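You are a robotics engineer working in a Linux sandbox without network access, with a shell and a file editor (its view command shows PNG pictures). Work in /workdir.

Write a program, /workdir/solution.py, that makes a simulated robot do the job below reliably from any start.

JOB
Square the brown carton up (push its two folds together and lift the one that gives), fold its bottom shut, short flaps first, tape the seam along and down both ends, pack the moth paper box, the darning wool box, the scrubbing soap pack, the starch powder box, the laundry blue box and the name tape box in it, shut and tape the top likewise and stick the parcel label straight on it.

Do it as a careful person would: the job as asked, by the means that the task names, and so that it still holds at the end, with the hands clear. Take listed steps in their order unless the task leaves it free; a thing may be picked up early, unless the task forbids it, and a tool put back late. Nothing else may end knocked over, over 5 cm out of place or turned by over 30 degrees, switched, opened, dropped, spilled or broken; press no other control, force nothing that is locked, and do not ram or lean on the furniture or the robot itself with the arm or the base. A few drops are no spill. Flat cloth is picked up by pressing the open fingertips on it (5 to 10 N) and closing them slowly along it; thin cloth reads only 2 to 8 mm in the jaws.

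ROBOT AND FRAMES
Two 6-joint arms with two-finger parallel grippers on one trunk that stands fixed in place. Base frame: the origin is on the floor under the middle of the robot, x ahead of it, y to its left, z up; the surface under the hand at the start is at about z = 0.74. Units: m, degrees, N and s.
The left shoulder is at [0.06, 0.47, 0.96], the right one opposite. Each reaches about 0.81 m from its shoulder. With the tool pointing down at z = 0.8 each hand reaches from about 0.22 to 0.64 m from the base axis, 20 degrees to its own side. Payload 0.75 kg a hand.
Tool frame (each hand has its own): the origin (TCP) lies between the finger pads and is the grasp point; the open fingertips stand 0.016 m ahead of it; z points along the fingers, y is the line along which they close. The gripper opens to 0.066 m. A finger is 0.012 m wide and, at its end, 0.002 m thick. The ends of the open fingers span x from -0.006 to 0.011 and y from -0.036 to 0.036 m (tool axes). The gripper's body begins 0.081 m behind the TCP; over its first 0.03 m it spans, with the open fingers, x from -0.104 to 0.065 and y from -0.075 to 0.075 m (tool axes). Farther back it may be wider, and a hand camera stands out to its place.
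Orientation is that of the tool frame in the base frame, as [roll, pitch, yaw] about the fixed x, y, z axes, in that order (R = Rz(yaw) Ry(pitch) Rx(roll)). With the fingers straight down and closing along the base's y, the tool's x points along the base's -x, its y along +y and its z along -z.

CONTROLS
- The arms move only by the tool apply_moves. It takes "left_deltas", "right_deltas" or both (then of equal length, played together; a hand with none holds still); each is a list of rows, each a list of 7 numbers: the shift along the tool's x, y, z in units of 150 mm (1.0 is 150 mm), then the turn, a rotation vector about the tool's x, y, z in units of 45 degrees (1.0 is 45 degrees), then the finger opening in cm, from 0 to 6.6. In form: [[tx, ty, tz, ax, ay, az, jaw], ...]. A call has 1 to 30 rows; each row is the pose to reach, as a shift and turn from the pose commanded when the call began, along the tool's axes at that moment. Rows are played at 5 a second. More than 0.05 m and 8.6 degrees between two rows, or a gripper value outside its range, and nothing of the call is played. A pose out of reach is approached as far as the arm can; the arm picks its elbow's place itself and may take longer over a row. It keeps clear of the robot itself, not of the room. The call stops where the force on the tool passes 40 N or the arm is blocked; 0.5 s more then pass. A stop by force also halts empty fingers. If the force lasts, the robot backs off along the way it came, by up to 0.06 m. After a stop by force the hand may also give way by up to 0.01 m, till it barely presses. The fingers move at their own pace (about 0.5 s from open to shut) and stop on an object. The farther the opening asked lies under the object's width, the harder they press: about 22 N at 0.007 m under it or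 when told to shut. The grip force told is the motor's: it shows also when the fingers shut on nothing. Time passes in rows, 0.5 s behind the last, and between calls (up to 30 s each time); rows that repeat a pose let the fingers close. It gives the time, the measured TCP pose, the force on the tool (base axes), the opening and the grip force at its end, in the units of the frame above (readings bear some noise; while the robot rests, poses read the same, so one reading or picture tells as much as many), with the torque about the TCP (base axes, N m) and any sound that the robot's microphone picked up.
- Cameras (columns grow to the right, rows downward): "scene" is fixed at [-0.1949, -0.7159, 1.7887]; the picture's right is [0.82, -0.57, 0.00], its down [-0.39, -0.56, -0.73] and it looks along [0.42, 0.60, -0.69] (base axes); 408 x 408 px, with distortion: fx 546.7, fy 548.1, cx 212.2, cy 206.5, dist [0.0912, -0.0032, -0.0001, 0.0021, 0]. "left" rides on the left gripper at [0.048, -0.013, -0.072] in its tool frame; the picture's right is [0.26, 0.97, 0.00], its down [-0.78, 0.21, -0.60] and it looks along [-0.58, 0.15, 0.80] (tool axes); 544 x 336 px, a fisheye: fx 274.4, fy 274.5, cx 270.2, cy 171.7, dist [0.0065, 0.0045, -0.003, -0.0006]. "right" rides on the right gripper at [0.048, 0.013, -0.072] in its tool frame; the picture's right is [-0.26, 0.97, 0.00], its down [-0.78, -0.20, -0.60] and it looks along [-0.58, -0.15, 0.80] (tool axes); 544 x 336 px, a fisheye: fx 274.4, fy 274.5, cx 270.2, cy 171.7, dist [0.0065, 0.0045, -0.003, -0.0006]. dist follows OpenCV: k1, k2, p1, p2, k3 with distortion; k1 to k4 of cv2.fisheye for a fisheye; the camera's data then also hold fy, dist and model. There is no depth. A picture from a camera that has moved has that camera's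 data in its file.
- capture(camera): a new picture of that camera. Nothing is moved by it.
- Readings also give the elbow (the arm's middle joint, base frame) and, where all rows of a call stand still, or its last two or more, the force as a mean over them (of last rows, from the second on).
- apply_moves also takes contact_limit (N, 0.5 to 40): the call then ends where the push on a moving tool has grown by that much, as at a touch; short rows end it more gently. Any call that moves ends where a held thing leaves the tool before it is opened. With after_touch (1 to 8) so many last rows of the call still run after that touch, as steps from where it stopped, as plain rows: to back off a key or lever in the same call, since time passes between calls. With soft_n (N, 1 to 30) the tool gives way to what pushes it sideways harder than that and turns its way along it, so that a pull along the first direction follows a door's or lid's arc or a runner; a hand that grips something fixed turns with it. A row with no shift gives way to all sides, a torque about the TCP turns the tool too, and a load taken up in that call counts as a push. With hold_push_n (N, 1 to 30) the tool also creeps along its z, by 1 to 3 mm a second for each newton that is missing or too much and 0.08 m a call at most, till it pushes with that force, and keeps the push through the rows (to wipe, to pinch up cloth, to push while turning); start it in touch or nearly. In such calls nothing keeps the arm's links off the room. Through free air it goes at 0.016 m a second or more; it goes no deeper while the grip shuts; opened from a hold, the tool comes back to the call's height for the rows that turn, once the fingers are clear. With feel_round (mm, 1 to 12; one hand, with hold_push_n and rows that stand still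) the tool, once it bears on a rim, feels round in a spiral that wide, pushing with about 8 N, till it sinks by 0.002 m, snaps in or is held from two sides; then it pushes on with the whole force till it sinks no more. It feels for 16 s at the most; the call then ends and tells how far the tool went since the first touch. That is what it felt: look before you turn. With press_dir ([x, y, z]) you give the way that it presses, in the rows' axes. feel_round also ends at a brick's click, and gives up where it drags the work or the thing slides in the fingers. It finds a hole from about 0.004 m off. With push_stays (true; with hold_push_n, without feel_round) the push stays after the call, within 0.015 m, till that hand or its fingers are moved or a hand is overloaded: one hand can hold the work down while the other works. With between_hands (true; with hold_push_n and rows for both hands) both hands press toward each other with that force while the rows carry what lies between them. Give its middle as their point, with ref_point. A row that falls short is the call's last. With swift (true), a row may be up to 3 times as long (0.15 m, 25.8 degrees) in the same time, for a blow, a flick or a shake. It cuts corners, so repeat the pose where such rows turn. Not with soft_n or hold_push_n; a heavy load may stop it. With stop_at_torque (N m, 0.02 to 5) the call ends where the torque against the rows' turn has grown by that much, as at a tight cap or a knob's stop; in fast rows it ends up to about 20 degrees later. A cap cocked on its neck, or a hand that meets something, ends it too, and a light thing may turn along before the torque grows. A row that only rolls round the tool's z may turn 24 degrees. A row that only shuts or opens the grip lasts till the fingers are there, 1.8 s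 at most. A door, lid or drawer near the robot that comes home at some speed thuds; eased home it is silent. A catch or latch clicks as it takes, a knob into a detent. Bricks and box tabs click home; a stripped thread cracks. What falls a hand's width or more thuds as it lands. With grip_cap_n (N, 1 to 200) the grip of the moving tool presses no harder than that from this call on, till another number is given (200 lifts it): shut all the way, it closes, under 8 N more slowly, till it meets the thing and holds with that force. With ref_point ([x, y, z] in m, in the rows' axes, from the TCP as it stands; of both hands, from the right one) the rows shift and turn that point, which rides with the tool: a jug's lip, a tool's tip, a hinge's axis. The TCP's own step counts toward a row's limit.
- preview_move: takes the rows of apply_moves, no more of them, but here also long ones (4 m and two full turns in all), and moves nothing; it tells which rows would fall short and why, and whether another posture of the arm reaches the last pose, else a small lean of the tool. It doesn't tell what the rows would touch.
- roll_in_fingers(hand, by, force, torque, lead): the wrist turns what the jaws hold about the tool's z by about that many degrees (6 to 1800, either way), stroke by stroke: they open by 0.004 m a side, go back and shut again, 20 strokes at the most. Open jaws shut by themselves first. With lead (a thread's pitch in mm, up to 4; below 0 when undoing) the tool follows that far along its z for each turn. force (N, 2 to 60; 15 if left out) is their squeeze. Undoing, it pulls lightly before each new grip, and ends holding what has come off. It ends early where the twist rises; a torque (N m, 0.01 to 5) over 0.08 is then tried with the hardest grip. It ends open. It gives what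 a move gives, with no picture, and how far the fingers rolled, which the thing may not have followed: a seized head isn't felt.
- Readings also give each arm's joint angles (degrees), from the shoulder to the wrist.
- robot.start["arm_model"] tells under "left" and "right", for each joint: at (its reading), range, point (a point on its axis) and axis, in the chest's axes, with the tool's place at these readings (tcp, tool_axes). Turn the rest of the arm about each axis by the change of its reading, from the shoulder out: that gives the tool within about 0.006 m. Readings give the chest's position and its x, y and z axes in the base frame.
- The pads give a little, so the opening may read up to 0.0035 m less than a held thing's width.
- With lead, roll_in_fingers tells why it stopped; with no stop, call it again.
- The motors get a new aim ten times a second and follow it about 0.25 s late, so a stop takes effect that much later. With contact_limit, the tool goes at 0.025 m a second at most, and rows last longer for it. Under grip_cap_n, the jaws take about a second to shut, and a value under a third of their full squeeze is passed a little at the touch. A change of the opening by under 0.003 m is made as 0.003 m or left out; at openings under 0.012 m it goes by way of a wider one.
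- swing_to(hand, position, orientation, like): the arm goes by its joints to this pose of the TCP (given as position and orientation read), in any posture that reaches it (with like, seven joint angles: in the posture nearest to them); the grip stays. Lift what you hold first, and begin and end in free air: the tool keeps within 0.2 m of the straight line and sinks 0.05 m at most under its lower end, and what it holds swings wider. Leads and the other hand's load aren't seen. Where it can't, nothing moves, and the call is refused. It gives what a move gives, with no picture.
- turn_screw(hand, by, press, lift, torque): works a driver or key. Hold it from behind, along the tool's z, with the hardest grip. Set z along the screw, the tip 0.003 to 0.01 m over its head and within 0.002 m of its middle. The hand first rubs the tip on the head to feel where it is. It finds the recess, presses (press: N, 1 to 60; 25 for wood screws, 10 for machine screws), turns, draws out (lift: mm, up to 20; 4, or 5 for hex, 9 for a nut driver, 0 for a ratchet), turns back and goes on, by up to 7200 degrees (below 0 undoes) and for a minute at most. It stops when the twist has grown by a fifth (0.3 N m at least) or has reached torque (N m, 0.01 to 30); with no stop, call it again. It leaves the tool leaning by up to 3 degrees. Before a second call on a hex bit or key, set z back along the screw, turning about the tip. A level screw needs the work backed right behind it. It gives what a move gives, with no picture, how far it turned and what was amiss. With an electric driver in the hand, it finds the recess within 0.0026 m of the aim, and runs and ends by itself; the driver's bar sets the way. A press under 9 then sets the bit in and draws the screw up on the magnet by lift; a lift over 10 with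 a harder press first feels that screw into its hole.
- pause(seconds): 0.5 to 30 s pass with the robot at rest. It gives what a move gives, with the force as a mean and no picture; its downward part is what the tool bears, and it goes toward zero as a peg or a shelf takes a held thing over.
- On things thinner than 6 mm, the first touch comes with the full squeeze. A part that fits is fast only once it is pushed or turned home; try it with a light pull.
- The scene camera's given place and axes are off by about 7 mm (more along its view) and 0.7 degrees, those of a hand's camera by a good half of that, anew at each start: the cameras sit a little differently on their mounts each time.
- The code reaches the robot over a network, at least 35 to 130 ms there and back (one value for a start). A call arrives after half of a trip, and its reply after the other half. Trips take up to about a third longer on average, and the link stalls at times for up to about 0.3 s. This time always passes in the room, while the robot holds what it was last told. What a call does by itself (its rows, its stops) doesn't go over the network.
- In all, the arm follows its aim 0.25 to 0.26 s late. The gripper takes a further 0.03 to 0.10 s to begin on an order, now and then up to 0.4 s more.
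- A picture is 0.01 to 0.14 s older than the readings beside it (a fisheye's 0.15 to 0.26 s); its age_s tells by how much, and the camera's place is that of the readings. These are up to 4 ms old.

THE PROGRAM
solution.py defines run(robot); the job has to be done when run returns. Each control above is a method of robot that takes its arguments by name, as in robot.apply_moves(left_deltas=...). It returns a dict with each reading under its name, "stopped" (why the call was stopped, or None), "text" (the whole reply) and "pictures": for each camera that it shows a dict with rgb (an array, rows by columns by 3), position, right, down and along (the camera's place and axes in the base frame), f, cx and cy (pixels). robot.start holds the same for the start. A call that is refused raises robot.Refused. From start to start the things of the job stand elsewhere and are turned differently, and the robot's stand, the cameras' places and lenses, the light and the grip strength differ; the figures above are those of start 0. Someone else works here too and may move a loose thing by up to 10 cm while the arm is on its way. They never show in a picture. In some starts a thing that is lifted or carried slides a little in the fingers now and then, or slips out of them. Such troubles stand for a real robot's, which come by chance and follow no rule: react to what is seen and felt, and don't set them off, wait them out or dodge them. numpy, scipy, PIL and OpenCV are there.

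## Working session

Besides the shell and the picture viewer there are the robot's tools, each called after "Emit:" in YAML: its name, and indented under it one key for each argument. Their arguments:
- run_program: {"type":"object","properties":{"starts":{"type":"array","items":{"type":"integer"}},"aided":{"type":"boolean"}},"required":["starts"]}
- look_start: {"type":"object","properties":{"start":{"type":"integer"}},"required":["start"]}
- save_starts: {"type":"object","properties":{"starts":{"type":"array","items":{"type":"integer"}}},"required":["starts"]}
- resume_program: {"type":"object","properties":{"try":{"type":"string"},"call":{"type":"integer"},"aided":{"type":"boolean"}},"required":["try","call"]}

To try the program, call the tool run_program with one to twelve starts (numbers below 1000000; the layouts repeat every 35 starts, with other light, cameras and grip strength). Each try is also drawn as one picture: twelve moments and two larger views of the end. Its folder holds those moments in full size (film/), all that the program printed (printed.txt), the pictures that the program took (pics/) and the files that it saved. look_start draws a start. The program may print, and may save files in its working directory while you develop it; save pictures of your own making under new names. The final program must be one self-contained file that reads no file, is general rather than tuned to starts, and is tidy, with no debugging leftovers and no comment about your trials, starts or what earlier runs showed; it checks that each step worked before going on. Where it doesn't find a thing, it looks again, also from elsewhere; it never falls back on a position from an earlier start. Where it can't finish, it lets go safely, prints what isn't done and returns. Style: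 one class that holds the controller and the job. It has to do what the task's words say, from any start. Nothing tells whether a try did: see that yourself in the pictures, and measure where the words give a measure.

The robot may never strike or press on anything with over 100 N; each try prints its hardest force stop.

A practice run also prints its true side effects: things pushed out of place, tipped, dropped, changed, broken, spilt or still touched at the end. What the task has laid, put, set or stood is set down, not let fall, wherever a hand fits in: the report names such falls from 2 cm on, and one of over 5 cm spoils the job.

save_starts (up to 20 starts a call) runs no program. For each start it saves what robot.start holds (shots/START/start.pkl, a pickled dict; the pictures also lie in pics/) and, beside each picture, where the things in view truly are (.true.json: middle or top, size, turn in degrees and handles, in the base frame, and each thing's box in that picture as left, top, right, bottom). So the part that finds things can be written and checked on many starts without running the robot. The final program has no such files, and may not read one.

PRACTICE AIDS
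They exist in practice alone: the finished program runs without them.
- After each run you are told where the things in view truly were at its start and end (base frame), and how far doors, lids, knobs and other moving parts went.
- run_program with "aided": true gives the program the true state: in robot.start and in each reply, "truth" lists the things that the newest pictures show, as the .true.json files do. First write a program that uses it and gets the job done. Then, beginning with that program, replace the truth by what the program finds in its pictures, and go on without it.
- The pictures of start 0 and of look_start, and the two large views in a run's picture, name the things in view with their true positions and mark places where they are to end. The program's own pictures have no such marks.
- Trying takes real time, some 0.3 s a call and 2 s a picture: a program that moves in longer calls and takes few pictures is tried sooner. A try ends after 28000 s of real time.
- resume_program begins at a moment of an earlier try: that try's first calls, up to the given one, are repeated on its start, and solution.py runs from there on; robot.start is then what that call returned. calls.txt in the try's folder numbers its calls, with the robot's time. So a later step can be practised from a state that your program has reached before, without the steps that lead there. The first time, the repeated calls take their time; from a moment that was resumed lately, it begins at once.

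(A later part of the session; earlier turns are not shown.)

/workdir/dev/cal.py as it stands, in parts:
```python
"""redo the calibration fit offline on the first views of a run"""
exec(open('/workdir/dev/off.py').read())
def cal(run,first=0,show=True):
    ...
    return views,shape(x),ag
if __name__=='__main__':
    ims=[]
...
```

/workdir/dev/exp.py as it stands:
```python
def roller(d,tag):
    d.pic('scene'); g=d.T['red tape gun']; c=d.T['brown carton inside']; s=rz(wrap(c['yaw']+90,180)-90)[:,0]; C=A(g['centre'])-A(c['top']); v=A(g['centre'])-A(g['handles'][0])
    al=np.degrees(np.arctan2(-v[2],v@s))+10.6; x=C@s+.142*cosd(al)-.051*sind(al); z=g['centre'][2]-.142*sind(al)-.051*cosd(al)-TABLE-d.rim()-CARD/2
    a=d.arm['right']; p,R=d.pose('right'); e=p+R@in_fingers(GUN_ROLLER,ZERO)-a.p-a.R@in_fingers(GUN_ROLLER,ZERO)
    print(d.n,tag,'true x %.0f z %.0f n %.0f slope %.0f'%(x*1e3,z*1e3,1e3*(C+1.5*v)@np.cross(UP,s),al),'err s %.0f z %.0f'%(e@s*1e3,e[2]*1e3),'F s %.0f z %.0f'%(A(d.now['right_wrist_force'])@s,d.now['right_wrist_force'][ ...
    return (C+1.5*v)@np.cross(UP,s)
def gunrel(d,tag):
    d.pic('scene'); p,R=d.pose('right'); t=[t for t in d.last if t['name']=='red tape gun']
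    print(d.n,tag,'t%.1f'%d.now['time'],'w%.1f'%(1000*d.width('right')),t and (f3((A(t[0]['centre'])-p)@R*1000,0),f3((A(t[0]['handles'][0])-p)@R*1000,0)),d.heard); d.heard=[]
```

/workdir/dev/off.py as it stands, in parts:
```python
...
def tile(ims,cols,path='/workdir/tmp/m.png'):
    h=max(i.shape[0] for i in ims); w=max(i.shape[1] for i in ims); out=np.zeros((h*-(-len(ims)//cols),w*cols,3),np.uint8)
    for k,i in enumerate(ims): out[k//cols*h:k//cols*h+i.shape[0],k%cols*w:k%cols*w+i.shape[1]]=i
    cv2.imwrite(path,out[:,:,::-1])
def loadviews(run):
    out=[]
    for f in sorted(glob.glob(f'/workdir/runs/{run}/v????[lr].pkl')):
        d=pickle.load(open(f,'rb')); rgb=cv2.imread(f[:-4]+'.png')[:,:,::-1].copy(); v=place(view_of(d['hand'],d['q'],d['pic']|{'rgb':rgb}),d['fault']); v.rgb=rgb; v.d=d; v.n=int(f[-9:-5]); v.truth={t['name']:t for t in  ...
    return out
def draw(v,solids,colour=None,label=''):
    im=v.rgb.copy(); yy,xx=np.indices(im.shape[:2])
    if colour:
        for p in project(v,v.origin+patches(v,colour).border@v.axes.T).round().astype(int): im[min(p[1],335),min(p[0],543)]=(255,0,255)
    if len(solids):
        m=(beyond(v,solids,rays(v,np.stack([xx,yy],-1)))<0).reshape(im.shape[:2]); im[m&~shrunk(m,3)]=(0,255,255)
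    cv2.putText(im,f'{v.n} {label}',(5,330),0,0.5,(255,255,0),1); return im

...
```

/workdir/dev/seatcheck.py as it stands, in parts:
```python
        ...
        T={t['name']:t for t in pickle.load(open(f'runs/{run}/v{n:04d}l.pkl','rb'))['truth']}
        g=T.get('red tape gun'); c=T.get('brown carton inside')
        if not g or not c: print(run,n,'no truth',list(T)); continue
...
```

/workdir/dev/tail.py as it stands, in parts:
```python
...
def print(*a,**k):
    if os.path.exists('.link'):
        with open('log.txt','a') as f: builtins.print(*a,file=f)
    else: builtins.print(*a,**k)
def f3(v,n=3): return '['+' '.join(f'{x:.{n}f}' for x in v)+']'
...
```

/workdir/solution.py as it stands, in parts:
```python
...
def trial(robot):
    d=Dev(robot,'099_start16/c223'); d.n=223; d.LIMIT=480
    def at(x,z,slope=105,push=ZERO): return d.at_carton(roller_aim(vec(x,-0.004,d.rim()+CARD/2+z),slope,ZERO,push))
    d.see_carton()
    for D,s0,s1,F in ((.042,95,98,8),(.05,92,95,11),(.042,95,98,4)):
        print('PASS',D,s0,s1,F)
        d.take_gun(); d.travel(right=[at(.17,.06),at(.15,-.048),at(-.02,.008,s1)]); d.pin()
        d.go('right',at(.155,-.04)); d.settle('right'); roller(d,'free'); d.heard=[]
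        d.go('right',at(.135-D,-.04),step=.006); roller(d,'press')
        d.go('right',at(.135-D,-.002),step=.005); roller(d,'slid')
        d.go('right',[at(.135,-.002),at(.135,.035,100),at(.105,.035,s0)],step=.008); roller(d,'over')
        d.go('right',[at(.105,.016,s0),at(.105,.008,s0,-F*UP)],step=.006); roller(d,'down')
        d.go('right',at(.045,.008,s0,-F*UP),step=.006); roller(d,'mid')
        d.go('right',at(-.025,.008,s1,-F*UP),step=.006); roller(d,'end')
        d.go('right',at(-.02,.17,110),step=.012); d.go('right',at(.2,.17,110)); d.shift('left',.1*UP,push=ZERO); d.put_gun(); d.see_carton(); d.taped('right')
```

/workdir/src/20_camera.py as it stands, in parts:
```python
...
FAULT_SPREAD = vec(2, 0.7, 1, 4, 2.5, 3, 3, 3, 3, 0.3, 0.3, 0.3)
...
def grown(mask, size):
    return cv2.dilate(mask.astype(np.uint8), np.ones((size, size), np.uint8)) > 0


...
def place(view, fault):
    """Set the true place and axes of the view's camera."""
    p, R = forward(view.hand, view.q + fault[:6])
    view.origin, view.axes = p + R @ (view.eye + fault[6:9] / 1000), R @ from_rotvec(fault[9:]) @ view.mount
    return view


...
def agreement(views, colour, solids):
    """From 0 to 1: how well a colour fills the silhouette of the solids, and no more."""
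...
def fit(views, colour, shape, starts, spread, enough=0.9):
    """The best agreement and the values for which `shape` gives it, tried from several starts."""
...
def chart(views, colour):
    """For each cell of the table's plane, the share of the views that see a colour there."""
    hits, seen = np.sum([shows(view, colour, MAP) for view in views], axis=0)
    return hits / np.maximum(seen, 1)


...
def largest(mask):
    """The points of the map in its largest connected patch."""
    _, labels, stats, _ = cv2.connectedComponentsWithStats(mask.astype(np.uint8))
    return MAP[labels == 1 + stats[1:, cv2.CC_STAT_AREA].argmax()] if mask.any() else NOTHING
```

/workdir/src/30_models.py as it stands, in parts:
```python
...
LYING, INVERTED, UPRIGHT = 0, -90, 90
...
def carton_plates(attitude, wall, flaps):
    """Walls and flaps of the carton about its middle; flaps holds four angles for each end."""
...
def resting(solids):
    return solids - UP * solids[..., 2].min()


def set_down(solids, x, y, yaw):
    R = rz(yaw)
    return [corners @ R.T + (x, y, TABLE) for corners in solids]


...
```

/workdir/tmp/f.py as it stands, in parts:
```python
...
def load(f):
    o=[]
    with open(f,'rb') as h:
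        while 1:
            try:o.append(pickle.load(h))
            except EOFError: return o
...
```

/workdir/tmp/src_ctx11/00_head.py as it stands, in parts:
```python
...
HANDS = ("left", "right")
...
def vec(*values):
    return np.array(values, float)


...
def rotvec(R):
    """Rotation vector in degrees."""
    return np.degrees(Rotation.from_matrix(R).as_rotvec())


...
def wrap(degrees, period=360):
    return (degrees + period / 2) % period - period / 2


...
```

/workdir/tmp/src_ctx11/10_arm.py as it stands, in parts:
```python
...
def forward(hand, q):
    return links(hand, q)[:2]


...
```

```bash
cd /workdir && cat > dev/cal2.py <<'E'
exec(open('/workdir/dev/off.py').read())
import time
flat=resting(carton_plates(LYING,2,np.zeros((2,4))))
def outline(views):
    disc=cv2.getStructuringElement(cv2.MORPH_ELLIPSE,(31,31))
    return largest(cv2.morphologyEx(np.uint8(grown(chart(views,"carton")>0.5,3)),cv2.MORPH_OPEN,disc)>0)
def cal(views):
    for v in views: place(v,np.zeros(12))
    middle,size,angle=cv2.minAreaRect(np.float32(outline(views)[:,:2])); yaw=wrap(angle+90*(size[0]>size[1]),180)-90
    def shape(x):
        for view in views: place(view,x[3:].reshape(2,12)[HANDS.index(view.hand)])
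        return set_down(flat,*x[:3])
    sc,x=fit(views,"carton",shape,[vec(*middle,yaw,*np.zeros(24))],vec(0.03,0.03,10,*FAULT_SPREAD,*FAULT_SPREAD))
    ag=[agreement([v],"carton",shape(x)) for v in views]
    return vec(*middle,yaw,*size),sc,x,ag,shape(x)
if __name__=='__main__':
  ims=[]
  for run,k in (('0',2),('1',4),('3',4),('13',4),('22',2),('5',1),('16',1),('28',1)):
    V=loadviews('099_start'+run,16*k)
    t=[v.truth['brown carton'] for v in V if 'brown carton' in v.truth][0]
    for i in range(k):
        t0=time.time(); m,sc,x,ag,S=cal(V[16*i:16*i+16])
        print(run,i,'start',f3((m[:2]-t['centre'][:2])*1000,0),'%.0f'%wrap(m[2]-t['yaw'],90),f3(m[3:]),'fit',f3((x[:2]-t['centre'][:2])*1000,0),'%.1f'%wrap(x[2]-t['yaw'],90),'sc %.2f med %.2f min %.2f'%(sc,np.median(ag),min(ag)),f3(x[3:9],1),f3(x[15:21],1),'%.0fs'%(time.time()-t0))
        if i==0: j=int(np.argmin(ag)); ims.append(draw(V[j],S,'carton','%s %.2f'%(run,ag[j])))
  tile(ims,3)
E
sed -i 's/^def loadviews(run):/def loadviews(run,count=None,lo=0,hi=99999):/; s/for f in sorted(glob.glob(f.\/workdir\/runs\/{run}\/v????\[lr\].pkl.)):/for f in [f for f in sorted(glob.glob(f"\/workdir\/runs\/{run}\/v????[lr].pkl")) if lo<=int(f[-9:-5])<=hi][:count]:/' dev/off.py; grep -n "for f in \[f" dev/off.py; python dev/cal2.py
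```

```text
16:    for f in [f for f in sorted(glob.glob(f"/workdir/runs/{run}/v????[lr].pkl")) if lo<=int(f[-9:-5])<=hi][:count]:
0 0 start [47 -56] -1 [0.303 0.437] fit [54 -72] 0.0 sc 0.97 med 0.99 min 0.11 [0.2 0.0 -0.2 -1.1 -2.2 3.0] [0.2 0.1 -0.1 -1.5 -1.8 -2.9] 4s
0 1 start [46 -60] -2 [0.295 0.439] fit [53 -74] -0.0 sc 1.00 med 0.99 min 0.97 [0.4 -0.1 -0.2 -1.0 -2.3 3.1] [0.3 0.1 0.1 -1.6 -1.8 -2.8] 4s
1 0 start [12 -100] 0 [0.440 0.295] fit [2 -82] 0.6 sc 0.98 med 0.98 min 0.94 [-1.9 -0.3 0.3 4.2 0.5 1.8] [-0.5 -0.0 -0.5 2.5 -0.0 1.3] 4s
1 1 start [6 -100] 2 [0.301 0.452] fit [1 -84] 0.5 sc 0.99 med 0.99 min 0.93 [-1.8 -0.3 0.3 4.4 0.5 1.8] [-0.6 0.3 -0.7 2.5 0.0 1.6] 4s
1 2 start [4 -98] 3 [0.302 0.447] fit [2 -85] 0.3 sc 0.98 med 0.99 min 0.91 [-1.8 -0.2 0.2 4.3 0.4 1.7] [-0.7 0.2 -0.6 2.5 -0.0 1.5] 4s
1 3 start [5 -98] 0 [0.445 0.300] fit [2 -84] 0.6 sc 0.98 med 0.98 min 0.93 [-1.9 -0.3 0.2 4.4 0.5 1.7] [-0.7 0.3 -0.6 2.5 -0.0 1.4] 5s
3 0 start [0 -80] 0 [0.460 0.300] fit [2 -87] -0.1 sc 0.97 med 0.98 min 0.82 [1.0 0.3 -0.3 -1.7 -0.2 0.9] [1.0 0.4 -0.3 -3.8 0.6 0.6] 4s
3 1 start [-0 -90] 0 [0.300 0.450] fit [-1 -87] -0.1 sc 0.96 med 0.98 min 0.79 [1.2 0.2 -0.2 -1.7 -0.2 1.3] [1.0 0.4 -0.4 -3.8 0.6 0.6] 4s
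3 2 start [5 -88] 0 [0.445 0.300] fit [-1 -88] 0.1 sc 0.97 med 0.98 min 0.90 [1.1 0.3 -0.3 -1.7 -0.1 1.1] [1.2 0.4 -0.3 -3.8 0.6 0.6] 4s
3 3 start [5 -77] 0 [0.445 0.300] fit [1 -87] -0.1 sc 0.97 med 0.98 min 0.90 [1.1 0.2 -0.3 -1.7 -0.1 1.1] [1.1 0.4 -0.4 -3.8 0.5 0.6] 5s
13 0 start [25 -111] 6 [0.308 0.463] fit [11 -80] 0.4 sc 0.98 med 0.98 min 0.94 [-0.9 -0.1 0.3 1.4 2.4 -4.3] [-0.3 -0.2 -0.1 1.9 1.1 2.4] 4s
13 1 start [16 -106] 5 [0.309 0.456] fit [11 -82] 0.6 sc 0.98 med 0.99 min 0.91 [-0.8 -0.0 0.2 1.4 2.5 -3.9] [-0.3 -0.1 -0.1 1.9 1.1 2.3] 4s
13 2 start [21 -110] 4 [0.308 0.464] fit [11 -81] 0.5 sc 0.98 med 0.99 min 0.90 [-0.8 -0.0 0.2 1.4 2.5 -3.9] [-0.3 0.0 -0.2 1.9 1.1 2.4] 4s
13 3 start [20 -117] 5 [0.310 0.482] fit [11 -81] 0.6 sc 0.98 med 0.99 min 0.91 [-0.8 -0.1 0.2 1.4 2.5 -3.9] [-0.3 -0.0 -0.2 1.9 1.1 2.2] 4s
22 0 start [8 -93] 3 [0.294 0.439] fit [6 -86] -0.3 sc 0.94 med 0.99 min 0.00 [0.8 0.2 -0.4 -1.1 0.6 -3.0] [0.5 0.1 -0.1 -2.1 1.2 3.2] 4s
22 1 start [6 -93] 3 [0.295 0.439] fit [7 -85] -0.2 sc 1.00 med 0.99 min 0.98 [0.7 0.1 -0.4 -1.0 0.5 -3.0] [0.5 0.1 -0.1 -2.1 1.3 3.1] 5s
5 0 start [21 -74] -2 [0.301 0.436] fit [18 -87] -0.5 sc 1.00 med 0.99 min 0.98 [-1.1 -0.5 -0.2 4.2 -0.6 -0.1] [-0.8 0.0 -0.0 0.3 0.9 -2.3] 5s
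16 0 start [28 -93] 3 [0.297 0.424] fit [14 -79] 1.5 sc 0.99 med 0.99 min 0.93 [-1.6 -0.5 0.6 3.2 3.1 -2.4] [0.8 -0.1 -0.0 0.0 0.5 1.6] 4s
28 0 start [37 -70] 2 [0.298 0.436] fit [38 -83] -0.1 sc 0.99 med 0.99 min 0.95 [-0.4 -0.2 -0.1 3.0 -1.9 -0.4] [-0.8 -0.3 0.2 0.0 1.1 -0.4] 4s
```

View /workdir/tmp/m.png

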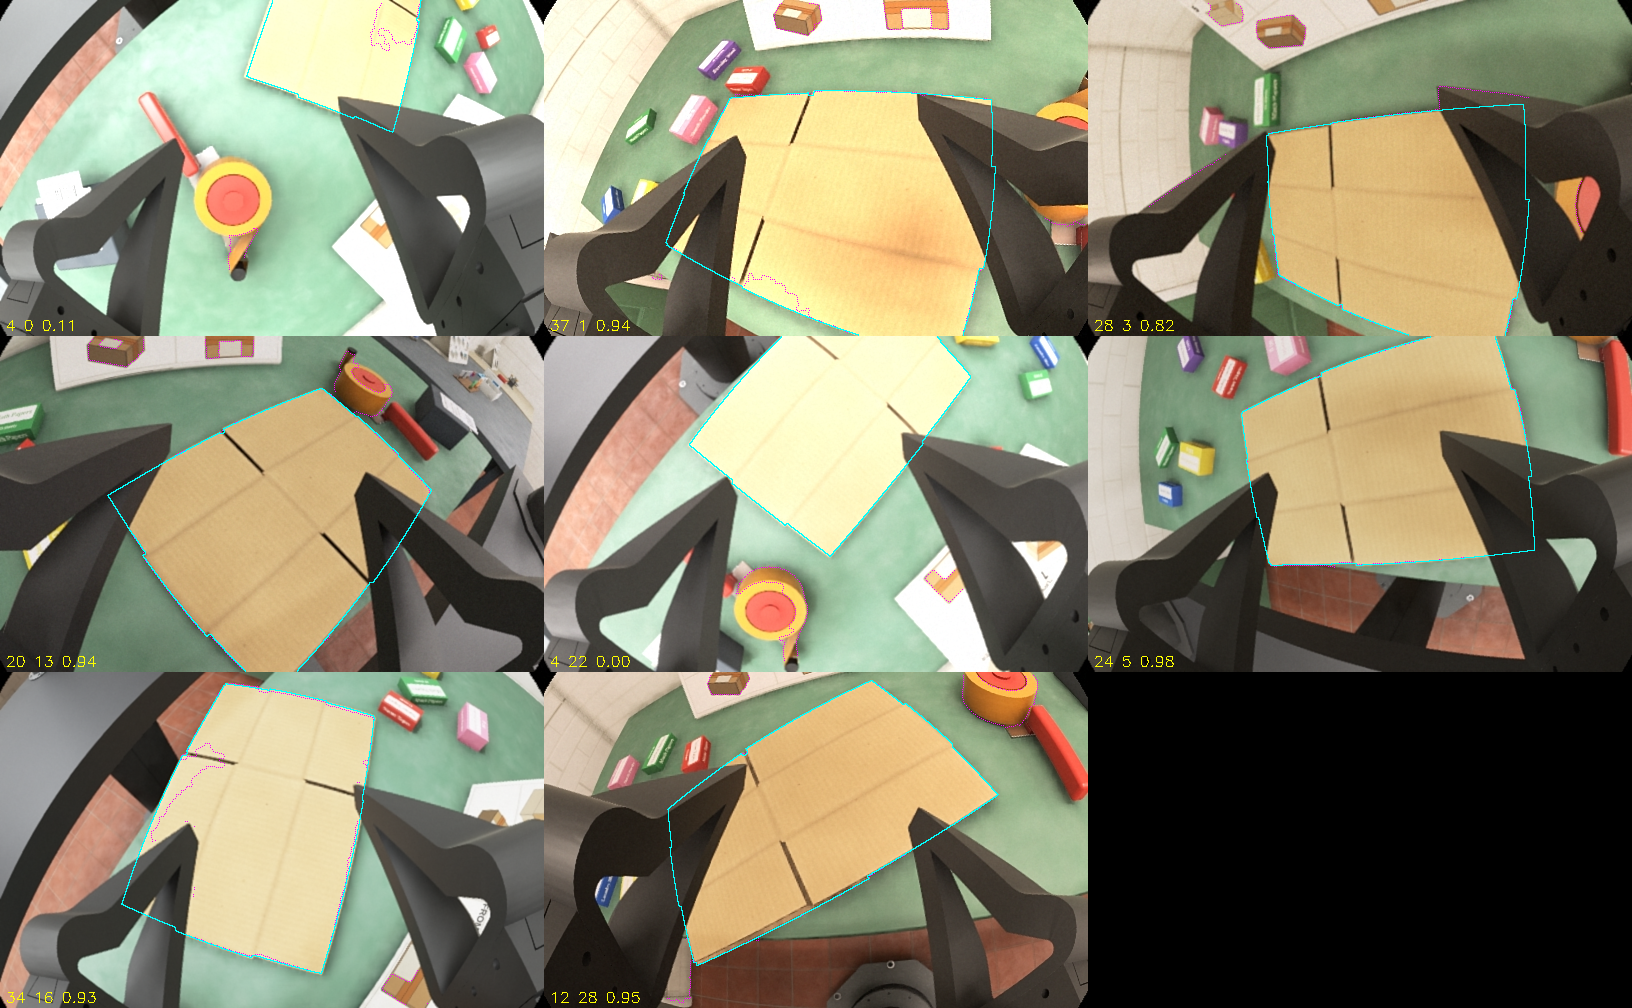

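```bash
cd /workdir && cat > tmp/a.py <<'E'
exec(open('/workdir/dev/off.py').read())
flat=resting(carton_plates(LYING,2,np.zeros((2,4))))
for run,n,pts in (('099_start0',4,[(330,50),(290,50),(390,40),(350,90)]),('099_start22',4,[(260,100),(200,110),(380,50),(280,190)]),('099_start16',34,[(260,200),(190,110),(230,130)]),('099_start1',37,[(230,300),(260,200)])):
    v=loadviews(run,1,n)[0]
    hsv=cv2.cvtColor(cv2.GaussianBlur(v.rgb.astype(np.float32)/255,(3,3),.7),cv2.COLOR_RGB2HSV)
    for x,y in pts: print(run,v.rgb[y,x],f3(hsv[y,x],2),[k for k,m in v.masks.items() if k!='saturation' and m[y,x]])
E
python tmp/a.py; grep -vE "^  (see|>>)" runs/099_start0/log.txt | sed -n 1,75p | cut -c1-170
```

```text
099_start0 [255 255 204] [59.75 0.20 1.00] []
099_start0 [255 255 210] [59.84 0.18 1.00] []
099_start0 [254 255 189] [60.42 0.26 1.00] []
099_start0 [254 255 207] [60.58 0.19 1.00] []
099_start22 [254 254 204] [59.55 0.20 1.00] []
099_start22 [254 252 204] [57.98 0.20 1.00] []
099_start22 [254 254 208] [59.78 0.18 1.00] []
099_start22 [255 249 196] [54.17 0.23 1.00] []
099_start16 [239 223 176] [44.64 0.26 0.94] ['carton']
099_start16 [238 223 180] [45.06 0.24 0.93] []
099_start16 [239 224 179] [44.71 0.25 0.94] ['carton']
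099_start1 [255 255 183] [59.96 0.28 1.00] []
099_start1 [255 233 152] [47.27 0.40 1.00] ['carton']
--- survey call 0 t=0
  !! 2 right REACH
CHECKPOINT c85 call 85
--- make_room call 85 t=218
CHECKPOINT c121 call 121
--- square call 121 t=298
  carton 125 [0.395 0.214] -58 wall 2 [0 0 0 0] views 2
   T  C[0.342 0.287 0.742] yaw-58.0 tilt0 bawa=178 in[0.305 0.263 0.828] y-58 lewa=2
  carton 142 [0.404 0.216] -78 wall 2 [0 0 0 0] views 2
   T  bawa=178 in[0.334 0.290 0.828] y-78 lewa=2 riwa=2
  carton 170 [0.432 0.102] -52 wall 2 [0 0 0 0] views 2
   T  C[0.373 0.172 0.742] yaw-52.0 tilt0 bawa=178 in[0.338 0.144 0.828] y-52 lewa=2
  carton 208 [0.442 0.104] -78 wall 2 [0 0 0 0] views 2
   T  C[0.416 0.189 0.742] yaw-78.0 tilt0 bawa=178 in[0.372 0.179 0.828] y-78 lewa=2 riwa=2
  carton 239 [0.443 0.081] -66 wall 2 [0 0 0 0] views 2
   T  C[0.400 0.161 0.742] yaw-66.0 tilt0 bawa=178 in[0.360 0.142 0.828] y-66 lewa=2
  carton 255 [0.445 0.082] -78 wall 2 [0 0 0 0] views 2
   T  C[0.419 0.166 0.742] yaw-78.0 tilt0 bawa=178 in[0.375 0.157 0.828] y-78 lewa=2 riwa=2
  carton 279 [0.443 0.091] -78 wall 2 [0 0 0 0] views 2
   T  C[0.416 0.176 0.742] yaw-78.0 tilt0 bawa=178 in[0.373 0.166 0.828] y-78 lewa=2 riwa=2
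  carton 326 [0.454 0.038] -59 wall 2 [0 0 0 0] views 2
   T  C[0.403 0.114 0.742] yaw-59.0 tilt0 in[0.365 0.091 0.828] y-59 lewa=2
  carton 342 [0.459 0.039] -79 wall 2 [0 0 0 0] views 2
   T  C[0.435 0.124 0.742] yaw-79.0 tilt0 bawa=178 in[0.391 0.115 0.828] y-79 lewa=2 riwa=2
Mishap: the carton does not stay square.
--- let_go call 365 t=792
  carton 371 [0.456 0.037] -76 wall 2 [0 0 0 0] views 2
   T  C[0.428 0.121 0.742] yaw-76.0 tilt0 in[0.384 0.110 0.829] y-76 lewa=2
  carton 398 [0.459 0.022] -73 wall 2 [0 0 0 0] views 2
   T  C[0.426 0.106 0.742] yaw-73.0 tilt0 in[0.383 0.092 0.829] y-73 lewa=2
  carton 447 [0.460 0.027] -70 wall 2 [0 0 0 0] views 2
   T  C[0.423 0.109 0.742] yaw-70.0 tilt0 in[0.381 0.094 0.829] y-70 lewa=2
  carton 474 [0.457 0.022] -64 wall 2 [0 0 0 0] views 2
   T  C[0.412 0.100 0.742] yaw-64.0 tilt0 in[0.372 0.081 0.828] y-64 lewa=2
  carton 490 [0.462 0.023] -79 wall 2 [0 0 0 0] views 2
   T  C[0.439 0.109 0.742] yaw-79.0 tilt0 bawa=178 in[0.395 0.100 0.828] y-79 lewa=2 riwa=2
  carton 515 [0.407 -0.054] -77 wall 16 [0 0 0 0] views 2
   T  bawa=164 in[0.338 0.016 0.828] y-77 lewa=16 riwa=16
  carton 534 [0.385 0.032] -77 wall 91 [0 0 0 0] views 2
   T  C[0.379 0.031 0.742] yaw-77.0 tilt0 bawa=88 lewa=92 riwa=92
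CHECKPOINT c534 call 534
--- turn_to call 534 t=1128
  carton 538 [0.385 0.032] -77 wall 91 [0 0 0 0] views 2
   T  C[0.379 0.031 0.742] yaw-77.0 tilt0 bawa=88 lewa=92 riwa=92
  carton 556 [0.386 0.014] -86 wall 90 [-0 -0 2 1] views 2
   T  C[0.291 0.009 0.876] yaw-86.0 tilt90 in[0.377 0.015 0.921] y-86 lewa=90 riwa=90
CHECKPOINT c556 call 556
--- fold_flaps call 556 t=1190
  carton 560 [0.386 0.013] -86 wall 90 [0 0 2 0] views 2
   T  C[0.291 0.009 0.876] yaw-86.0 tilt90 in[0.377 0.015 0.921] y-86 lewa=90 riwa=90
  carton 573 [0.388 0.015] -94 wall 95 [-27 1 -25 1] views 2
   T  C[0.294 0.016 0.876] yaw-94.0 tilt90 babo=-26 bawa=85 frbo=-28 in[0.381 0.009 0.921] y-94 lewa=95 riwa=95
  carton 586 [0.380 0.016] -86 wall 90 [-27 1 -25 1] views 2
   T  C[0.286 0.011 0.876] yaw-86.0 tilt90 babo=-26 bawa=90 frbo=-28 in[0.373 0.017 0.921] y-86 lewa=90 riwa=90
  carton 598 [0.379 0.014] -86 wall 91 [-26 90 -28 90] views 2
   T  C[0.287 0.010 0.876] yaw-86.0 tilt90 babo=-26 bawa=90 frbo=-28 in[0.373 0.017 0.921] y-86 lebo=91 lewa=90 ribo=90 riwa=90
  carton 611 [0.377 0.017] -83 wall 88 [55 88 53 88] views 2
   T  C[0.284 0.010 0.876] yaw-83.0 tilt90 babo=53 frbo=53 in[0.370 0.021 0.921] y-83 lebo=91 lewa=88 ribo=90 riwa=88
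CHECKPOINT c611 call 611
--- tape call 611 t=1353
  carton 617 [0.377 0.017] -82 wall 88 [54 88 53 88] views 2
   T  C[0.284 0.010 0.876] yaw-83.0 tilt90 babo=53 frbo=53 in[0.370 0.021 0.921] y-83 lebo=91 lewa=88 ribo=90 riwa=88
  taped 617 right False
  tape_end 617
CHECKPOINT c617 call 617
  seat 630 [-1.911 0.002 0.001]
Mishap: the tape does not take.
--- let_go call 660 t=1449
  carton 674 [0.369 0.039] -81 wall 87 [90 88 90 88] views 2
   T  C[0.276 0.033 0.876] yaw-82.0 tilt90 babo=53 bawa=92 frbo=53 in[0.362 0.045 0.921] y-82 lebo=90 lewa=88 ribo=90 riwa=88
  carton 689 [0.382 0.014] -87 wall 91 [90 88 90 88] views 2
   T  C[0.288 0.009 0.876] yaw-87.0 tilt90 babo=53 frbo=53 in[0.375 0.013 0.921] y-87 lebo=90 lewa=91 ribo=90 riwa=91
  taped 693 right False
  tape_end 693
CHECKPOINT c693 call 693
```

```bash
cd /workdir && cat dev/data.py; python dev/data.py 099_start0 143 167; python dev/data.py 099_start0 256 277
```

```text
"""dev/data.py run first last: goals, errors and forces per play"""
import pickle,sys,glob
exec(open('/workdir/src/00_head.py').read()+open('/workdir/src/10_arm.py').read())
np.set_printoptions(precision=0,suppress=True,linewidth=200)
f=open(glob.glob('/workdir/runs/'+sys.argv[1]+'*/data.pkl')[0],'rb')
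while True:
    try: d=pickle.load(f)
    except EOFError: break
    if int(sys.argv[2])<=d['n']<=int(sys.argv[3]):
        p,R=forward(d['h'],d['q']); pm,Rm=forward(d['h'],d['qm']); i=lambda v:' '.join('%.0f'%x for x in v)
        print(d['n'],d['h'][0],d['rows'],'| goal',i(p*1000),'| err',i((pm-p)*1000),'| F',i(d['F']),'| push',i(d['push']),str(d['st'] or '')[11:50])
143 l 12 | goal 328 425 854 | err 1 1 -1 | F 2 -0 -1 | push 0 0 0 
144 r 9 | goal 422 -10 855 | err 2 -1 2 | F -2 -3 -0 | push 0 0 0 
145 l 3 | goal 328 425 774 | err -1 1 0 | F 1 0 2 | push 0 0 0 
145 r 3 | goal 422 -10 780 | err 1 -2 -1 | F 0 1 0 | push 0 0 0 
146 l 2 | goal 328 425 774 | err -0 0 -1 | F 0 0 1 | push 0 0 0 
146 r 2 | goal 422 -10 780 | err -4 2 -3 | F -3 -4 0 | push 0 0 0 
147 r 2 | goal 422 -10 780 | err 1 2 1 | F -1 0 -2 | push 0 0 0 
148 l 9 | goal 326 424 759 | err -0 -0 0 | F 1 -0 4 | push 0 0 0 row 6 (left hand): the force on the too
149 l 1 | goal 326 424 759 | err 0 -0 -0 | F -0 1 3 | push 0 0 -3 
151 l 1 | goal 326 424 759 | err 1 0 0 | F 2 -0 0 | push 0 0 -3 
151 r 13 | goal 422 -8 759 | err -0 -0 -0 | F 4 2 3 | push 0 0 0 row 7 (right hand): the force on the to
152 r 1 | goal 422 -8 767 | err -1 -2 -3 | F 3 4 -2 | push 0 0 0 
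153 r 4 | goal 421 -5 761 | err 0 -5 -2 | F -4 -7 5 | push 0 0 0 
154 r 2 | goal 421 -5 761 | err 1 -2 -2 | F -4 -6 3 | push 0 0 0 
155 r 2 | goal 421 -5 761 | err -5 5 -0 | F -0 0 -1 | push 0 0 0 
156 r 5 | goal 417 12 761 | err 1 -3 -2 | F -3 -10 2 | push -1 3 0 
157 l 7 | goal 326 424 759 | err 1 3 -0 | F -4 18 2 | push 3 -13 -3 
157 r 7 | goal 418 9 761 | err -1 1 -1 | F 10 -12 -4 | push -5 22 0 
158 l 5 | goal 324 428 760 | err -0 0 0 | F -0 1 1 | push 0 0 0 row 4 (right hand): the arm was blocked
158 r 5 | goal 416 12 772 | err -0 -0 0 | F -0 -0 1 | push 0 0 0 row 4 (right hand): the arm was blocked
159 l 8 | goal 327 422 765 | err 3 -18 2 | F 0 1 -1 | push 4 -18 2 
159 r 8 | goal 415 22 797 | err -69 50 1 | F -4 -6 0 | push -5 21 -2 
160 l 9 | goal 326 424 767 | err -2 -5 0 | F 3 1 -2 | push 1 -6 1 
160 r 9 | goal 410 44 851 | err -25 15 -8 | F -4 -5 0 | push -1 7 -2 
162 l 42 | goal 319 146 766 | err 2 -2 4 | F 0 1 4 | push 0 -2 1 
162 r 42 | goal 376 -106 925 | err -7 3 -9 | F -2 -4 0 | push -1 2 -2 
164 l 22 | goal 320 141 767 | err 1 -2 3 | F -2 2 6 | push 0 -1 0 
164 r 22 | goal 405 -243 844 | err -4 1 -7 | F 1 1 1 | push -0 1 -0 
165 l 7 | goal 320 141 765 | err 2 -3 5 | F -4 5 12 | push 0 0 0 
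165 r 7 | goal 410 -265 795 | err -3 -2 -6 | F 1 0 2 | push 0 0 0 
166 l 5 | goal 317 156 885 | err 1 1 0 | F -0 1 -2 | push 0 0 0 
166 r 5 | goal 413 -279 915 | err -1 -3 -6 | F -0 -0 -1 | push 0 0 0 
167 l 11 | goal 362 133 1021 | err 1 2 0 | F 1 2 -3 | push 0 0 0 
256 l 15 | goal 370 292 854 | err -0 1 -1 | F 3 -1 -1 | push 0 0 0 
257 r 9 | goal 461 -144 853 | err -1 -1 -1 | F -2 -2 -0 | push 0 0 0 
258 l 3 | goal 370 292 774 | err -0 -1 -0 | F 1 0 1 | push 0 0 0 
258 r 3 | goal 461 -144 778 | err -0 -1 -0 | F 1 -0 1 | push 0 0 0 
259 l 2 | goal 370 292 774 | err -0 0 -2 | F -0 -1 0 | push 0 0 0 
260 l 2 | goal 370 292 774 | err 0 0 0 | F 3 -0 -3 | push 0 0 0 
260 r 2 | goal 461 -144 778 | err 0 -0 -2 | F -5 -1 1 | push 0 0 0 
261 l 9 | goal 368 293 759 | err 0 -0 0 | F -0 0 3 | push 0 0 0 row 6 (left hand): the force on the too
262 l 1 | goal 368 293 759 | err -0 -0 0 | F 1 -0 4 | push 0 0 -3 
264 l 1 | goal 368 293 759 | err -1 -0 0 | F -2 1 6 | push 0 0 -3 
264 r 13 | goal 460 -144 758 | err -0 0 0 | F -0 -0 2 | push 0 0 0 row 6 (right hand): the force on the to
265 r 1 | goal 460 -144 766 | err 0 -1 -2 | F 4 2 -2 | push 0 0 0 
266 r 5 | goal 460 -139 758 | err 2 -7 -0 | F -7 -8 7 | push 0 0 0 
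267 r 2 | goal 460 -139 758 | err 4 -3 -0 | F -5 -6 6 | push 0 0 0 
268 r 2 | goal 460 -139 758 | err 4 -3 -0 | F -0 -6 8 | push 0 0 0 
269 r 5 | goal 457 -122 758 | err 1 -2 0 | F -3 -10 5 | push -1 3 0 
270 l 7 | goal 368 294 759 | err -0 0 0 | F -1 2 0 | push 0 0 0 row 7 (right hand): the arm was blocked
270 r 7 | goal 458 -123 758 | err 0 -0 -0 | F 2 1 0 | push 0 0 0 row 7 (right hand): the arm was blocked
271 l 8 | goal 368 293 764 | err -3 5 -5 | F -1 19 -5 | push 4 -18 2 
271 r 8 | goal 455 -114 793 | err -0 -4 -4 | F 4 -21 -2 | push -5 21 -2 
272 l 4 | goal 369 290 765 | err 2 3 -6 | F -1 1 0 | push 4 -18 2 
272 r 4 | goal 455 -112 795 | err -5 -6 -17 | F -4 -3 1 | push -5 21 -2 
273 l 9 | goal 368 293 767 | err 0 18 -8 | F 2 -5 2 | push 1 -6 1 
273 r 9 | goal 450 -89 850 | err 26 -45 -22 | F -0 0 -2 | push -1 7 -2 
274 l 13 | goal 368 293 765 | err 1 18 -6 | F -2 -8 16 | push 0 0 0 
274 r 13 | goal 456 -119 758 | err 33 -60 -1 | F -10 -4 28 | push 0 0 0 
275 l 5 | goal 365 308 885 | err 5 28 -14 | F -1 0 -1 | push 0 0 0 
275 r 5 | goal 459 -133 878 | err 38 -67 -19 | F -0 -1 -2 | push 0 0 0 
276 l 10 | goal 371 261 992 | err 11 23 -15 | F -0 0 -2 | push 0 0 0 
```

```bash
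cd /workdir && grep -E "^  >> (15[0-9]|16[0-9]|2[0-9][0-9]|3[0-9][0-9]|4[0-9][0-9]|50[0-9]) " runs/099_start0/log.txt | grep -v "force on the too" | cut -c1-170; sed -n 270,274p runs/099_start0/calls.txt | cut -c1-400; python dev/data.py 099_start0 218 232;  python dev/data.py 099_start0 502 512
```

```text
  >> 158 stopped in row 4 (right hand): the arm was blocked (hand on something outside); the commanded pose is now the measured one
  >> 224 stopped in row 5 (right hand): the arm was blocked (hand on something outside); the commanded pose is now the measured one
  >> 270 stopped in row 7 (right hand): the arm was blocked (hand on something outside); the commanded pose is now the measured one
  >> 315 stopped in row 5 (right hand): the arm was blocked (hand on something outside); the commanded pose is now the measured one
  >> 358 stopped in row 5 (right hand): the arm was blocked (hand on something outside); the commanded pose is now the measured one
  >> 387 stopped in row 4 (right hand): the arm was blocked (hand on something outside); the commanded pose is now the measured one
  >> 436 stopped in row 4 (right hand): the arm was blocked (hand on something outside); the commanded pose is now the measured one
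  >> 462 stopped in row 7 (right hand): the arm was blocked (hand on something outside); the commanded pose is now the measured one
  >> 463 stopped in row 8 (right hand): the arm was blocked (hand on something outside); the commanded pose is now the measured one
270 605.3 s apply_moves
271 607.6 s apply_moves
272 609.5 s apply_moves
273 612.1 s apply_moves
274 615.3 s apply_moves
218 r 1 | goal 456 -122 766 | err -1 -0 -3 | F 4 2 -2 | push 0 0 0 
219 r 4 | goal 457 -117 762 | err -1 -1 -2 | F -3 -3 1 | push 0 0 0 
220 r 2 | goal 457 -117 762 | err 1 -1 -1 | F -4 -3 1 | push 0 0 0 
221 r 2 | goal 457 -117 762 | err 0 1 1 | F 3 1 -2 | push 0 0 0 
222 r 5 | goal 454 -100 762 | err 1 -3 0 | F -2 -7 1 | push -1 3 0 
223 l 7 | goal 368 313 759 | err 3 5 -0 | F -4 17 9 | push 3 -13 -3 
223 r 7 | goal 455 -103 762 | err -3 2 -0 | F 6 -18 -1 | push -5 22 0 
224 l 5 | goal 368 318 759 | err 0 0 0 | F -0 2 1 | push 0 0 0 row 5 (right hand): the arm was blocked
224 r 5 | goal 456 -98 788 | err -0 -0 0 | F 0 -1 1 | push 0 0 0 row 5 (right hand): the arm was blocked
225 l 8 | goal 369 310 765 | err -1 -26 6 | F -1 1 -0 | push 4 -18 2 
225 r 8 | goal 452 -91 799 | err -56 56 -3 | F -3 -4 1 | push -4 21 -2 
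226 l 9 | goal 368 313 767 | err -3 -8 1 | F 2 -1 -2 | push 1 -6 1 
226 r 9 | goal 447 -68 854 | err -21 16 -9 | F -0 -1 -2 | push -1 7 -2 
227 l 28 | goal 323 146 767 | err -1 -3 3 | F -0 1 4 | push 0 -2 1 
227 r 28 | goal 375 -107 928 | err -8 3 -11 | F -3 -4 -1 | push -0 2 -2 
229 l 22 | goal 324 141 767 | err -0 -2 3 | F -3 3 6 | push 0 -1 0 
229 r 22 | goal 404 -244 848 | err -5 -0 -8 | F 1 2 2 | push -0 1 -0 
230 l 7 | goal 324 141 765 | err 0 -3 5 | F -4 5 11 | push 0 0 0 
230 r 7 | goal 408 -265 798 | err -4 -2 -7 | F 0 1 3 | push 0 0 0 
231 l 5 | goal 321 156 885 | err 0 1 -2 | F -0 0 -2 | push 0 0 0 
231 r 5 | goal 411 -280 918 | err -2 -4 -9 | F 1 -1 -2 | push 0 0 0 
232 l 11 | goal 362 133 1021 | err -0 1 1 | F 0 0 -2 | push 0 0 0 
502 r 2 | goal 475 -197 764 | err 0 0 -1 | F 5 2 -2 | push 0 0 0 
503 r 5 | goal 471 -180 764 | err 1 -3 -1 | F -2 -4 2 | push -1 3 0 
504 l 7 | goal 388 235 759 | err 1 2 -0 | F -3 16 5 | push 2 -13 -3 
504 r 7 | goal 473 -183 764 | err -1 2 0 | F 3 -19 1 | push -4 22 0 
505 l 5 | goal 388 235 764 | err -1 5 -5 | F -1 17 -4 | push 4 -18 2 
505 r 5 | goal 471 -173 799 | err 0 1 2 | F 4 -21 1 | push -4 21 -2 
506 l 9 | goal 388 235 767 | err -5 4 -4 | F 0 6 -4 | push 1 -6 2 
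506 r 9 | goal 466 -148 857 | err -1 -0 0 | F 1 -5 0 | push -1 7 -2 
507 l 22 | goal 321 146 767 | err -1 1 -2 | F -1 2 0 | push 0 -2 1 
507 r 22 | goal 374 -108 931 | err -1 -3 -2 | F -2 -6 1 | push -1 2 -2 
509 l 22 | goal 322 141 767 | err -0 2 -2 | F -2 3 1 | push 0 -1 0 
509 r 22 | goal 401 -246 850 | err -0 -2 -1 | F 1 -0 2 | push -0 1 -0 
510 l 7 | goal 322 141 765 | err -1 1 -3 | F -2 4 1 | push 0 0 0 
510 r 7 | goal 405 -268 800 | err 0 -2 -1 | F 1 -2 2 | push 0 0 0 
511 l 5 | goal 320 156 885 | err 0 1 -1 | F -1 0 -2 | push 0 0 0 
511 r 5 | goal 408 -282 920 | err -0 -2 -2 | F -0 0 -0 | push 0 0 0 
512 l 11 | goal 362 130 1021 | err -1 -1 -1 | F -0 -0 -2 | push 0 0 0 
```

```bash
cd /workdir && cat > tmp/a.py <<'E'
import pickle,sys,glob
exec(open('/workdir/src/00_head.py').read()+open('/workdir/src/10_arm.py').read())
for fn in sorted(glob.glob('/workdir/runs/099*/data.pkl')):
    f=open(fn,'rb'); out=[]
    while True:
        try: d=pickle.load(f)
        except EOFError: break
        pc,Rc=forward(d['h'],d['qc']); pm,Rm=forward(d['h'],d['qm'])
        e=np.linalg.norm(pc-pm); 
        if e>0.045 or (d['st'] and 'blocked' in d['st'] and d['h']=='right'): out.append('%d%s:%.0f/%.0f/%.1f%s'%(d['n'],d['h'][0],e*1000,np.linalg.norm(rotvec(Rc.T@Rm)),np.abs(d['qc']-d['qm']).max(),'B' if d['st'] and 'blocked' in d['st'] else ''))
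    print(fn[18:-9],' '.join(out))
E
python tmp/a.py
```

```text
start0 157r:94/6/6.6 158r:20/4/2.8B 223r:78/5/6.2 224r:18/4/2.8B 270r:17/4/2.8B 271r:89/6/7.2 272r:88/6/7.2 273r:94/7/7.0 274r:70/4/6.5 275r:89/7/7.0 278r:81/6/6.5 314r:78/5/6.2 315r:18/4/2.8B 357r:74/5/6.4 358r:17/4/2.8B 386r:79/5/6.7 387r:17/4/2.8B 435r:78/5/6.7 436r:18/4/2.8B 462r:18/4/2.8B 463r:18/4/2.8B 504r:70/5/6.1 505r:80/5/7.1 661l:59/7/4.6 671l:54/8/4.5 739l:61/8/5.0 750l:48/7/4.7 804l:58/8/4.6 884l:60/8/4.6 895l:46/7/4.6 947l:57/8/4.4 1027l:61/8/4.7 1038l:47/7/4.8 1092l:59/8/4.5
start1 243r:47/8/5.5 244l:55/11/6.7 244r:57/8/6.6 287l:46/10/4.6 389l:53/9/4.2 450l:47/8/4.1 523l:54/8/4.4 585l:47/8/3.7 767l:50/8/4.2 827l:49/8/3.8 901l:52/9/4.5 1026l:49/8/4.1 1100l:54/9/4.3
start13 
start16 104r:49/6/5.3 105l:49/9/4.2 105r:54/7/5.9 147l:48/9/4.5 148l:49/9/4.6 271l:57/9/4.0 282l:47/9/4.6 348l:59/9/4.1 358l:45/8/3.6 515l:58/9/4.0 580l:55/8/3.9 590l:49/9/3.7 661l:59/9/3.7 671l:47/8/3.6 727l:57/9/4.5 737l:50/9/4.3 806l:57/9/3.9 873l:58/9/4.1 883l:52/9/3.4 952l:61/9/4.1 962l:47/8/3.8 1017l:55/8/3.6 1100l:59/9/4.2
start22 174r:48/7/4.8 175r:60/8/5.5 176r:60/8/5.5 177r:59/8/5.4
start28 157r:74/6/7.3 158r:84/7/8.0 159r:16/2/1.1B 160r:17/3/1.1B 161r:70/6/7.2 404r:46/6/4.6
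start3 241r:56/6/6.2 242r:78/8/6.2 243l:49/5/4.7 243r:69/7/6.0 244r:70/7/6.6
start5 103r:56/3/6.4 104r:64/4/7.1 146r:47/6/4.8 147r:47/6/4.7 236l:46/8/5.6 283l:47/9/6.7 352l:47/9/6.5 412l:49/9/6.7 459l:48/9/6.5 499r:50/6/4.9 904l:52/8/4.5 904r:60/8/3.9 917r:46/4/5.1 962l:49/9/5.8 1009l:47/8/5.9 1066l:51/9/5.6 1098l:48/9/6.4
```

```bash
cd /workdir && grep -vE "^  (see|>>|!!)" runs/099_start22/log.txt | awk '/--- make_room call 539/{p=1} p' | cut -c1-190 | head -110
```

```text
--- make_room call 539 t=1208
CHECKPOINT c539 call 539
--- turn_to call 539 t=1208
  carton 543 [0.373 0.020] -85 wall 89 [90 90 90 90] views 2
   T  C[0.462 0.029 0.876] yaw95.0 tilt90 babo=90 bawa=91 frbo=90 in[0.375 0.021 0.921] y95 lebo=92 lewa=89 ribo=92 riwa=89
  carton 563 [0.382 0.015] -86 wall 89 [90 90 90 90] views 2
   T  C[0.384 0.016 0.915] yaw94.0 tilt180 babo=90 frbo=90 lebo=91 lewa=89 riwa=89
  carton 578 [0.381 0.014] -87 wall 89 [2 1 -1 0] views 2
   T  C[0.296 0.009 0.792] yaw94.0 tilt90 in[0.382 0.015 0.748] y94 lewa=89 ribo=91 riwa=89
CHECKPOINT c578 call 578
--- pack call 578 t=1315
  carton 582 [0.381 0.014] -87 wall 89 [2 1 -0 0] views 2
   T  C[0.296 0.009 0.792] yaw94.0 tilt90 in[0.382 0.015 0.748] y94 lebo=91 lewa=89 riwa=89
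  carton 594 [0.384 0.015] -88 wall 89 [-25 1 -25 1] views 2
   T  C[0.300 0.011 0.792] yaw93.0 tilt90 bato=-26 bawa=91 frto=-26 in[0.387 0.015 0.748] y93 lewa=89 riwa=89
  put_in moth paper box 594
CHECKPOINT c611 call 611
  carton 615 [0.384 0.016] -88 wall 89 [-25 -9 -26 4] views 2
   T  C[0.300 0.011 0.792] yaw93.0 tilt90 bato=-26 frto=-26 in[0.387 0.015 0.748] y93 lebo=90 lewa=89 riwa=89
  contains moth pap True ('[0.345 0.064 0.759]', 91.0, 0)
  put_in darning wool box 643
CHECKPOINT c662 call 662
  carton 666 [0.384 0.015] -88 wall 89 [-26 0 -26 1] views 2
   T  C[0.300 0.011 0.792] yaw93.0 tilt90 bato=-26 frto=-26 in[0.387 0.015 0.748] y93 lebo=90 lewa=89 riwa=89
  contains darning  True ('[0.348 -0.037 0.762]', -89.0, 0)
  put_in scrubbing soap pack 694
CHECKPOINT c712 call 712
  carton 716 [0.384 0.015] -88 wall 89 [-26 0 -26 2] views 2
   T  C[0.300 0.011 0.792] yaw93.0 tilt90 bato=-26 frto=-26 in[0.387 0.015 0.748] y93 lebo=90 lewa=89 riwa=89
  contains scrubbin True ('[0.434 -0.028 0.764]', 93.0, 0)
  put_in starch powder box 744
Mishap: the starch powder box has moved.
--- let_go call 747 t=1644
  carton 752 [0.384 0.014] -88 wall 89 [-25 -0 -24 1] views 2
   T  C[0.300 0.011 0.792] yaw93.0 tilt90 bato=-26 frto=-26 in[0.387 0.015 0.748] y93 lebo=90 lewa=89 riwa=89
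  contains starch p False ('[0.459 0.475 0.759]', -84.0, 0)
  put_in starch powder box 752
CHECKPOINT c768 call 768
  carton 772 [0.385 0.015] -88 wall 89 [-25 -0 -26 1] views 2
   T  C[0.300 0.011 0.792] yaw93.0 tilt90 bato=-26 frto=-26 in[0.387 0.015 0.748] y93 lebo=90 lewa=89 riwa=89
  contains starch p True ('[0.346 -0.039 0.796]', 92.0, 0)
  put_in starch powder box 786
Mishap: the starch powder box is out of reach.
--- let_go call 786 t=1726
  carton 790 [0.384 0.015] -88 wall 89 [-26 0 -26 1] views 2
   T  C[0.300 0.011 0.792] yaw93.0 tilt90 bato=-26 frto=-26 in[0.387 0.015 0.748] y93 lebo=90 lewa=89 riwa=89
  contains starch p True ('[0.346 -0.039 0.796]', 92.0, 0)
  put_in laundry blue box 819
CHECKPOINT c835 call 835
  carton 839 [0.384 0.015] -88 wall 89 [-26 0 -26 2] views 2
   T  C[0.300 0.011 0.792] yaw93.0 tilt90 bato=-26 frto=-26 in[0.387 0.015 0.748] y93 lebo=90 lewa=89 riwa=89
  contains laundry  True ('[0.436 -0.034 0.796]', 93.0, 0)
  put_in name tape box 867
CHECKPOINT c885 call 885
Mishap: the carton is not as it should be.
--- let_go call 898 t=1930
  carton 902 [0.383 0.016] -87 wall 90 [-26 2 -24 1] views 2
   T  C[0.300 0.011 0.792] yaw93.0 tilt90 bato=-26 frto=-26 in[0.387 0.015 0.748] y93 lebo=90 lewa=89 riwa=89
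  put_in name tape box 902
Mishap: the name tape box was not found.
--- let_go call 933 t=1997
  carton 938 [0.384 0.015] -88 wall 89 [-25 0 -26 1] views 2
   T  C[0.300 0.011 0.792] yaw93.0 tilt90 bato=-26 frto=-26 in[0.387 0.015 0.748] y93 lebo=90 lewa=89 riwa=89
  contains name tap True ('[0.427 0.065 0.760]', 92.0, 0)
CHECKPOINT c966 call 966
--- fold_flaps call 966 t=2054
  carton 970 [0.384 0.015] -88 wall 89 [-25 0 -26 2] views 2
   T  C[0.300 0.011 0.792] yaw93.0 tilt90 bato=-26 frto=-26 in[0.387 0.015 0.748] y93 lebo=90 lewa=89 riwa=89
  carton 982 [0.387 0.015] -88 wall 89 [-23 50 -29 86] views 2
   T  C[0.300 0.011 0.792] yaw93.0 tilt90 bato=-26 bawa=91 frto=-26 leto=63 lewa=89 ribo=90 rito=85 riwa=89
  carton 999 [0.327 0.008] -73 wall 90 [-1 50 -20 86] views 2
   T  C[0.254 -0.016 0.792] yaw108.0 tilt90 bato=3 bawa=91 frto=-26 in[0.336 0.011 0.748] y108 leto=63 lewa=89 rito=85 riwa=89
  carton 1016 [0.384 0.015] -87 wall 89 [4 50 -27 86] views 2
   T  C[0.300 0.010 0.792] yaw94.0 tilt90 bato=3 frto=-26 in[0.386 0.016 0.748] y94 lebo=90 leto=63 lewa=89 rito=84 riwa=89
  carton 1033 [0.336 0.006] -67 wall 90 [3 51 -23 86] views 2
   T  C[0.259 -0.027 0.792] yaw113.0 tilt90 bato=3 bawa=91 frto=-24 in[0.339 0.007 0.748] y113 leto=63 lewa=89 rito=85 riwa=89
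  carton 1050 [0.379 0.013] -87 wall 89 [5 51 -25 86] views 2
   T  C[0.294 0.008 0.792] yaw94.0 tilt90 bato=3 frto=-24 in[0.380 0.013 0.748] y94 lebo=90 leto=63 lewa=89 rito=84 riwa=89
  carton 1066 [0.326 0.000] -67 wall 90 [1 51 -21 86] views 2
   T  C[0.253 -0.031 0.792] yaw113.0 tilt90 bato=3 bawa=91 frto=-24 in[0.333 0.003 0.748] y113 leto=63 lewa=89 rito=85 riwa=89
  carton 1083 [0.378 0.012] -88 wall 89 [5 51 -25 86] views 2
   T  C[0.293 0.008 0.792] yaw93.0 tilt90 bato=3 frto=-24 in[0.379 0.012 0.748] y93 lebo=90 leto=63 lewa=89 rito=84 riwa=89
  carton 1100 [0.325 0.002] -69 wall 90 [2 51 -22 86] views 2
   T  C[0.249 -0.029 0.792] yaw112.0 tilt90 bato=3 bawa=91 frto=-24 in[0.330 0.003 0.748] y112 leto=63 lewa=89 rito=85 riwa=89
CRASH )):
  File "solution.py", line 1219, in <genexpr>
    if not any(self.attempt(step, *arguments) for _ in range(tries - 1)):
  File "solution.py", line 1210, in attempt
    step(*arguments)
  File "solution.py", line 1869, in fold_flaps
    self.centre_carton()
  File "solution.py", line 1660, in centre_carton
    views = self.see_carton()
  File "solution.py", line 2142, in see_carton
    V=Packer.see_carton(s,*a,**k); c=s.carton
  File "solution.py", line 1189, in see_carton
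    views = [self.look(hand, middle, 0.4 + 0.02 * attempt, (25, 40), ((0, -25, 25), (-40,), (40,))[attempt])
  File "solution.py", line 1050, in look
    return self.view_from(hand, min(options, key=lambda q: sweep(q - self.arm[hand].q)))
  File "solution.py", line 1041, in view_from
    self.travel(**{hand: q})
  File "solution.py", line 2154, in travel
    if s.n>s.LIMIT: raise KeyboardInterrupt
KeyboardInterrupt
```

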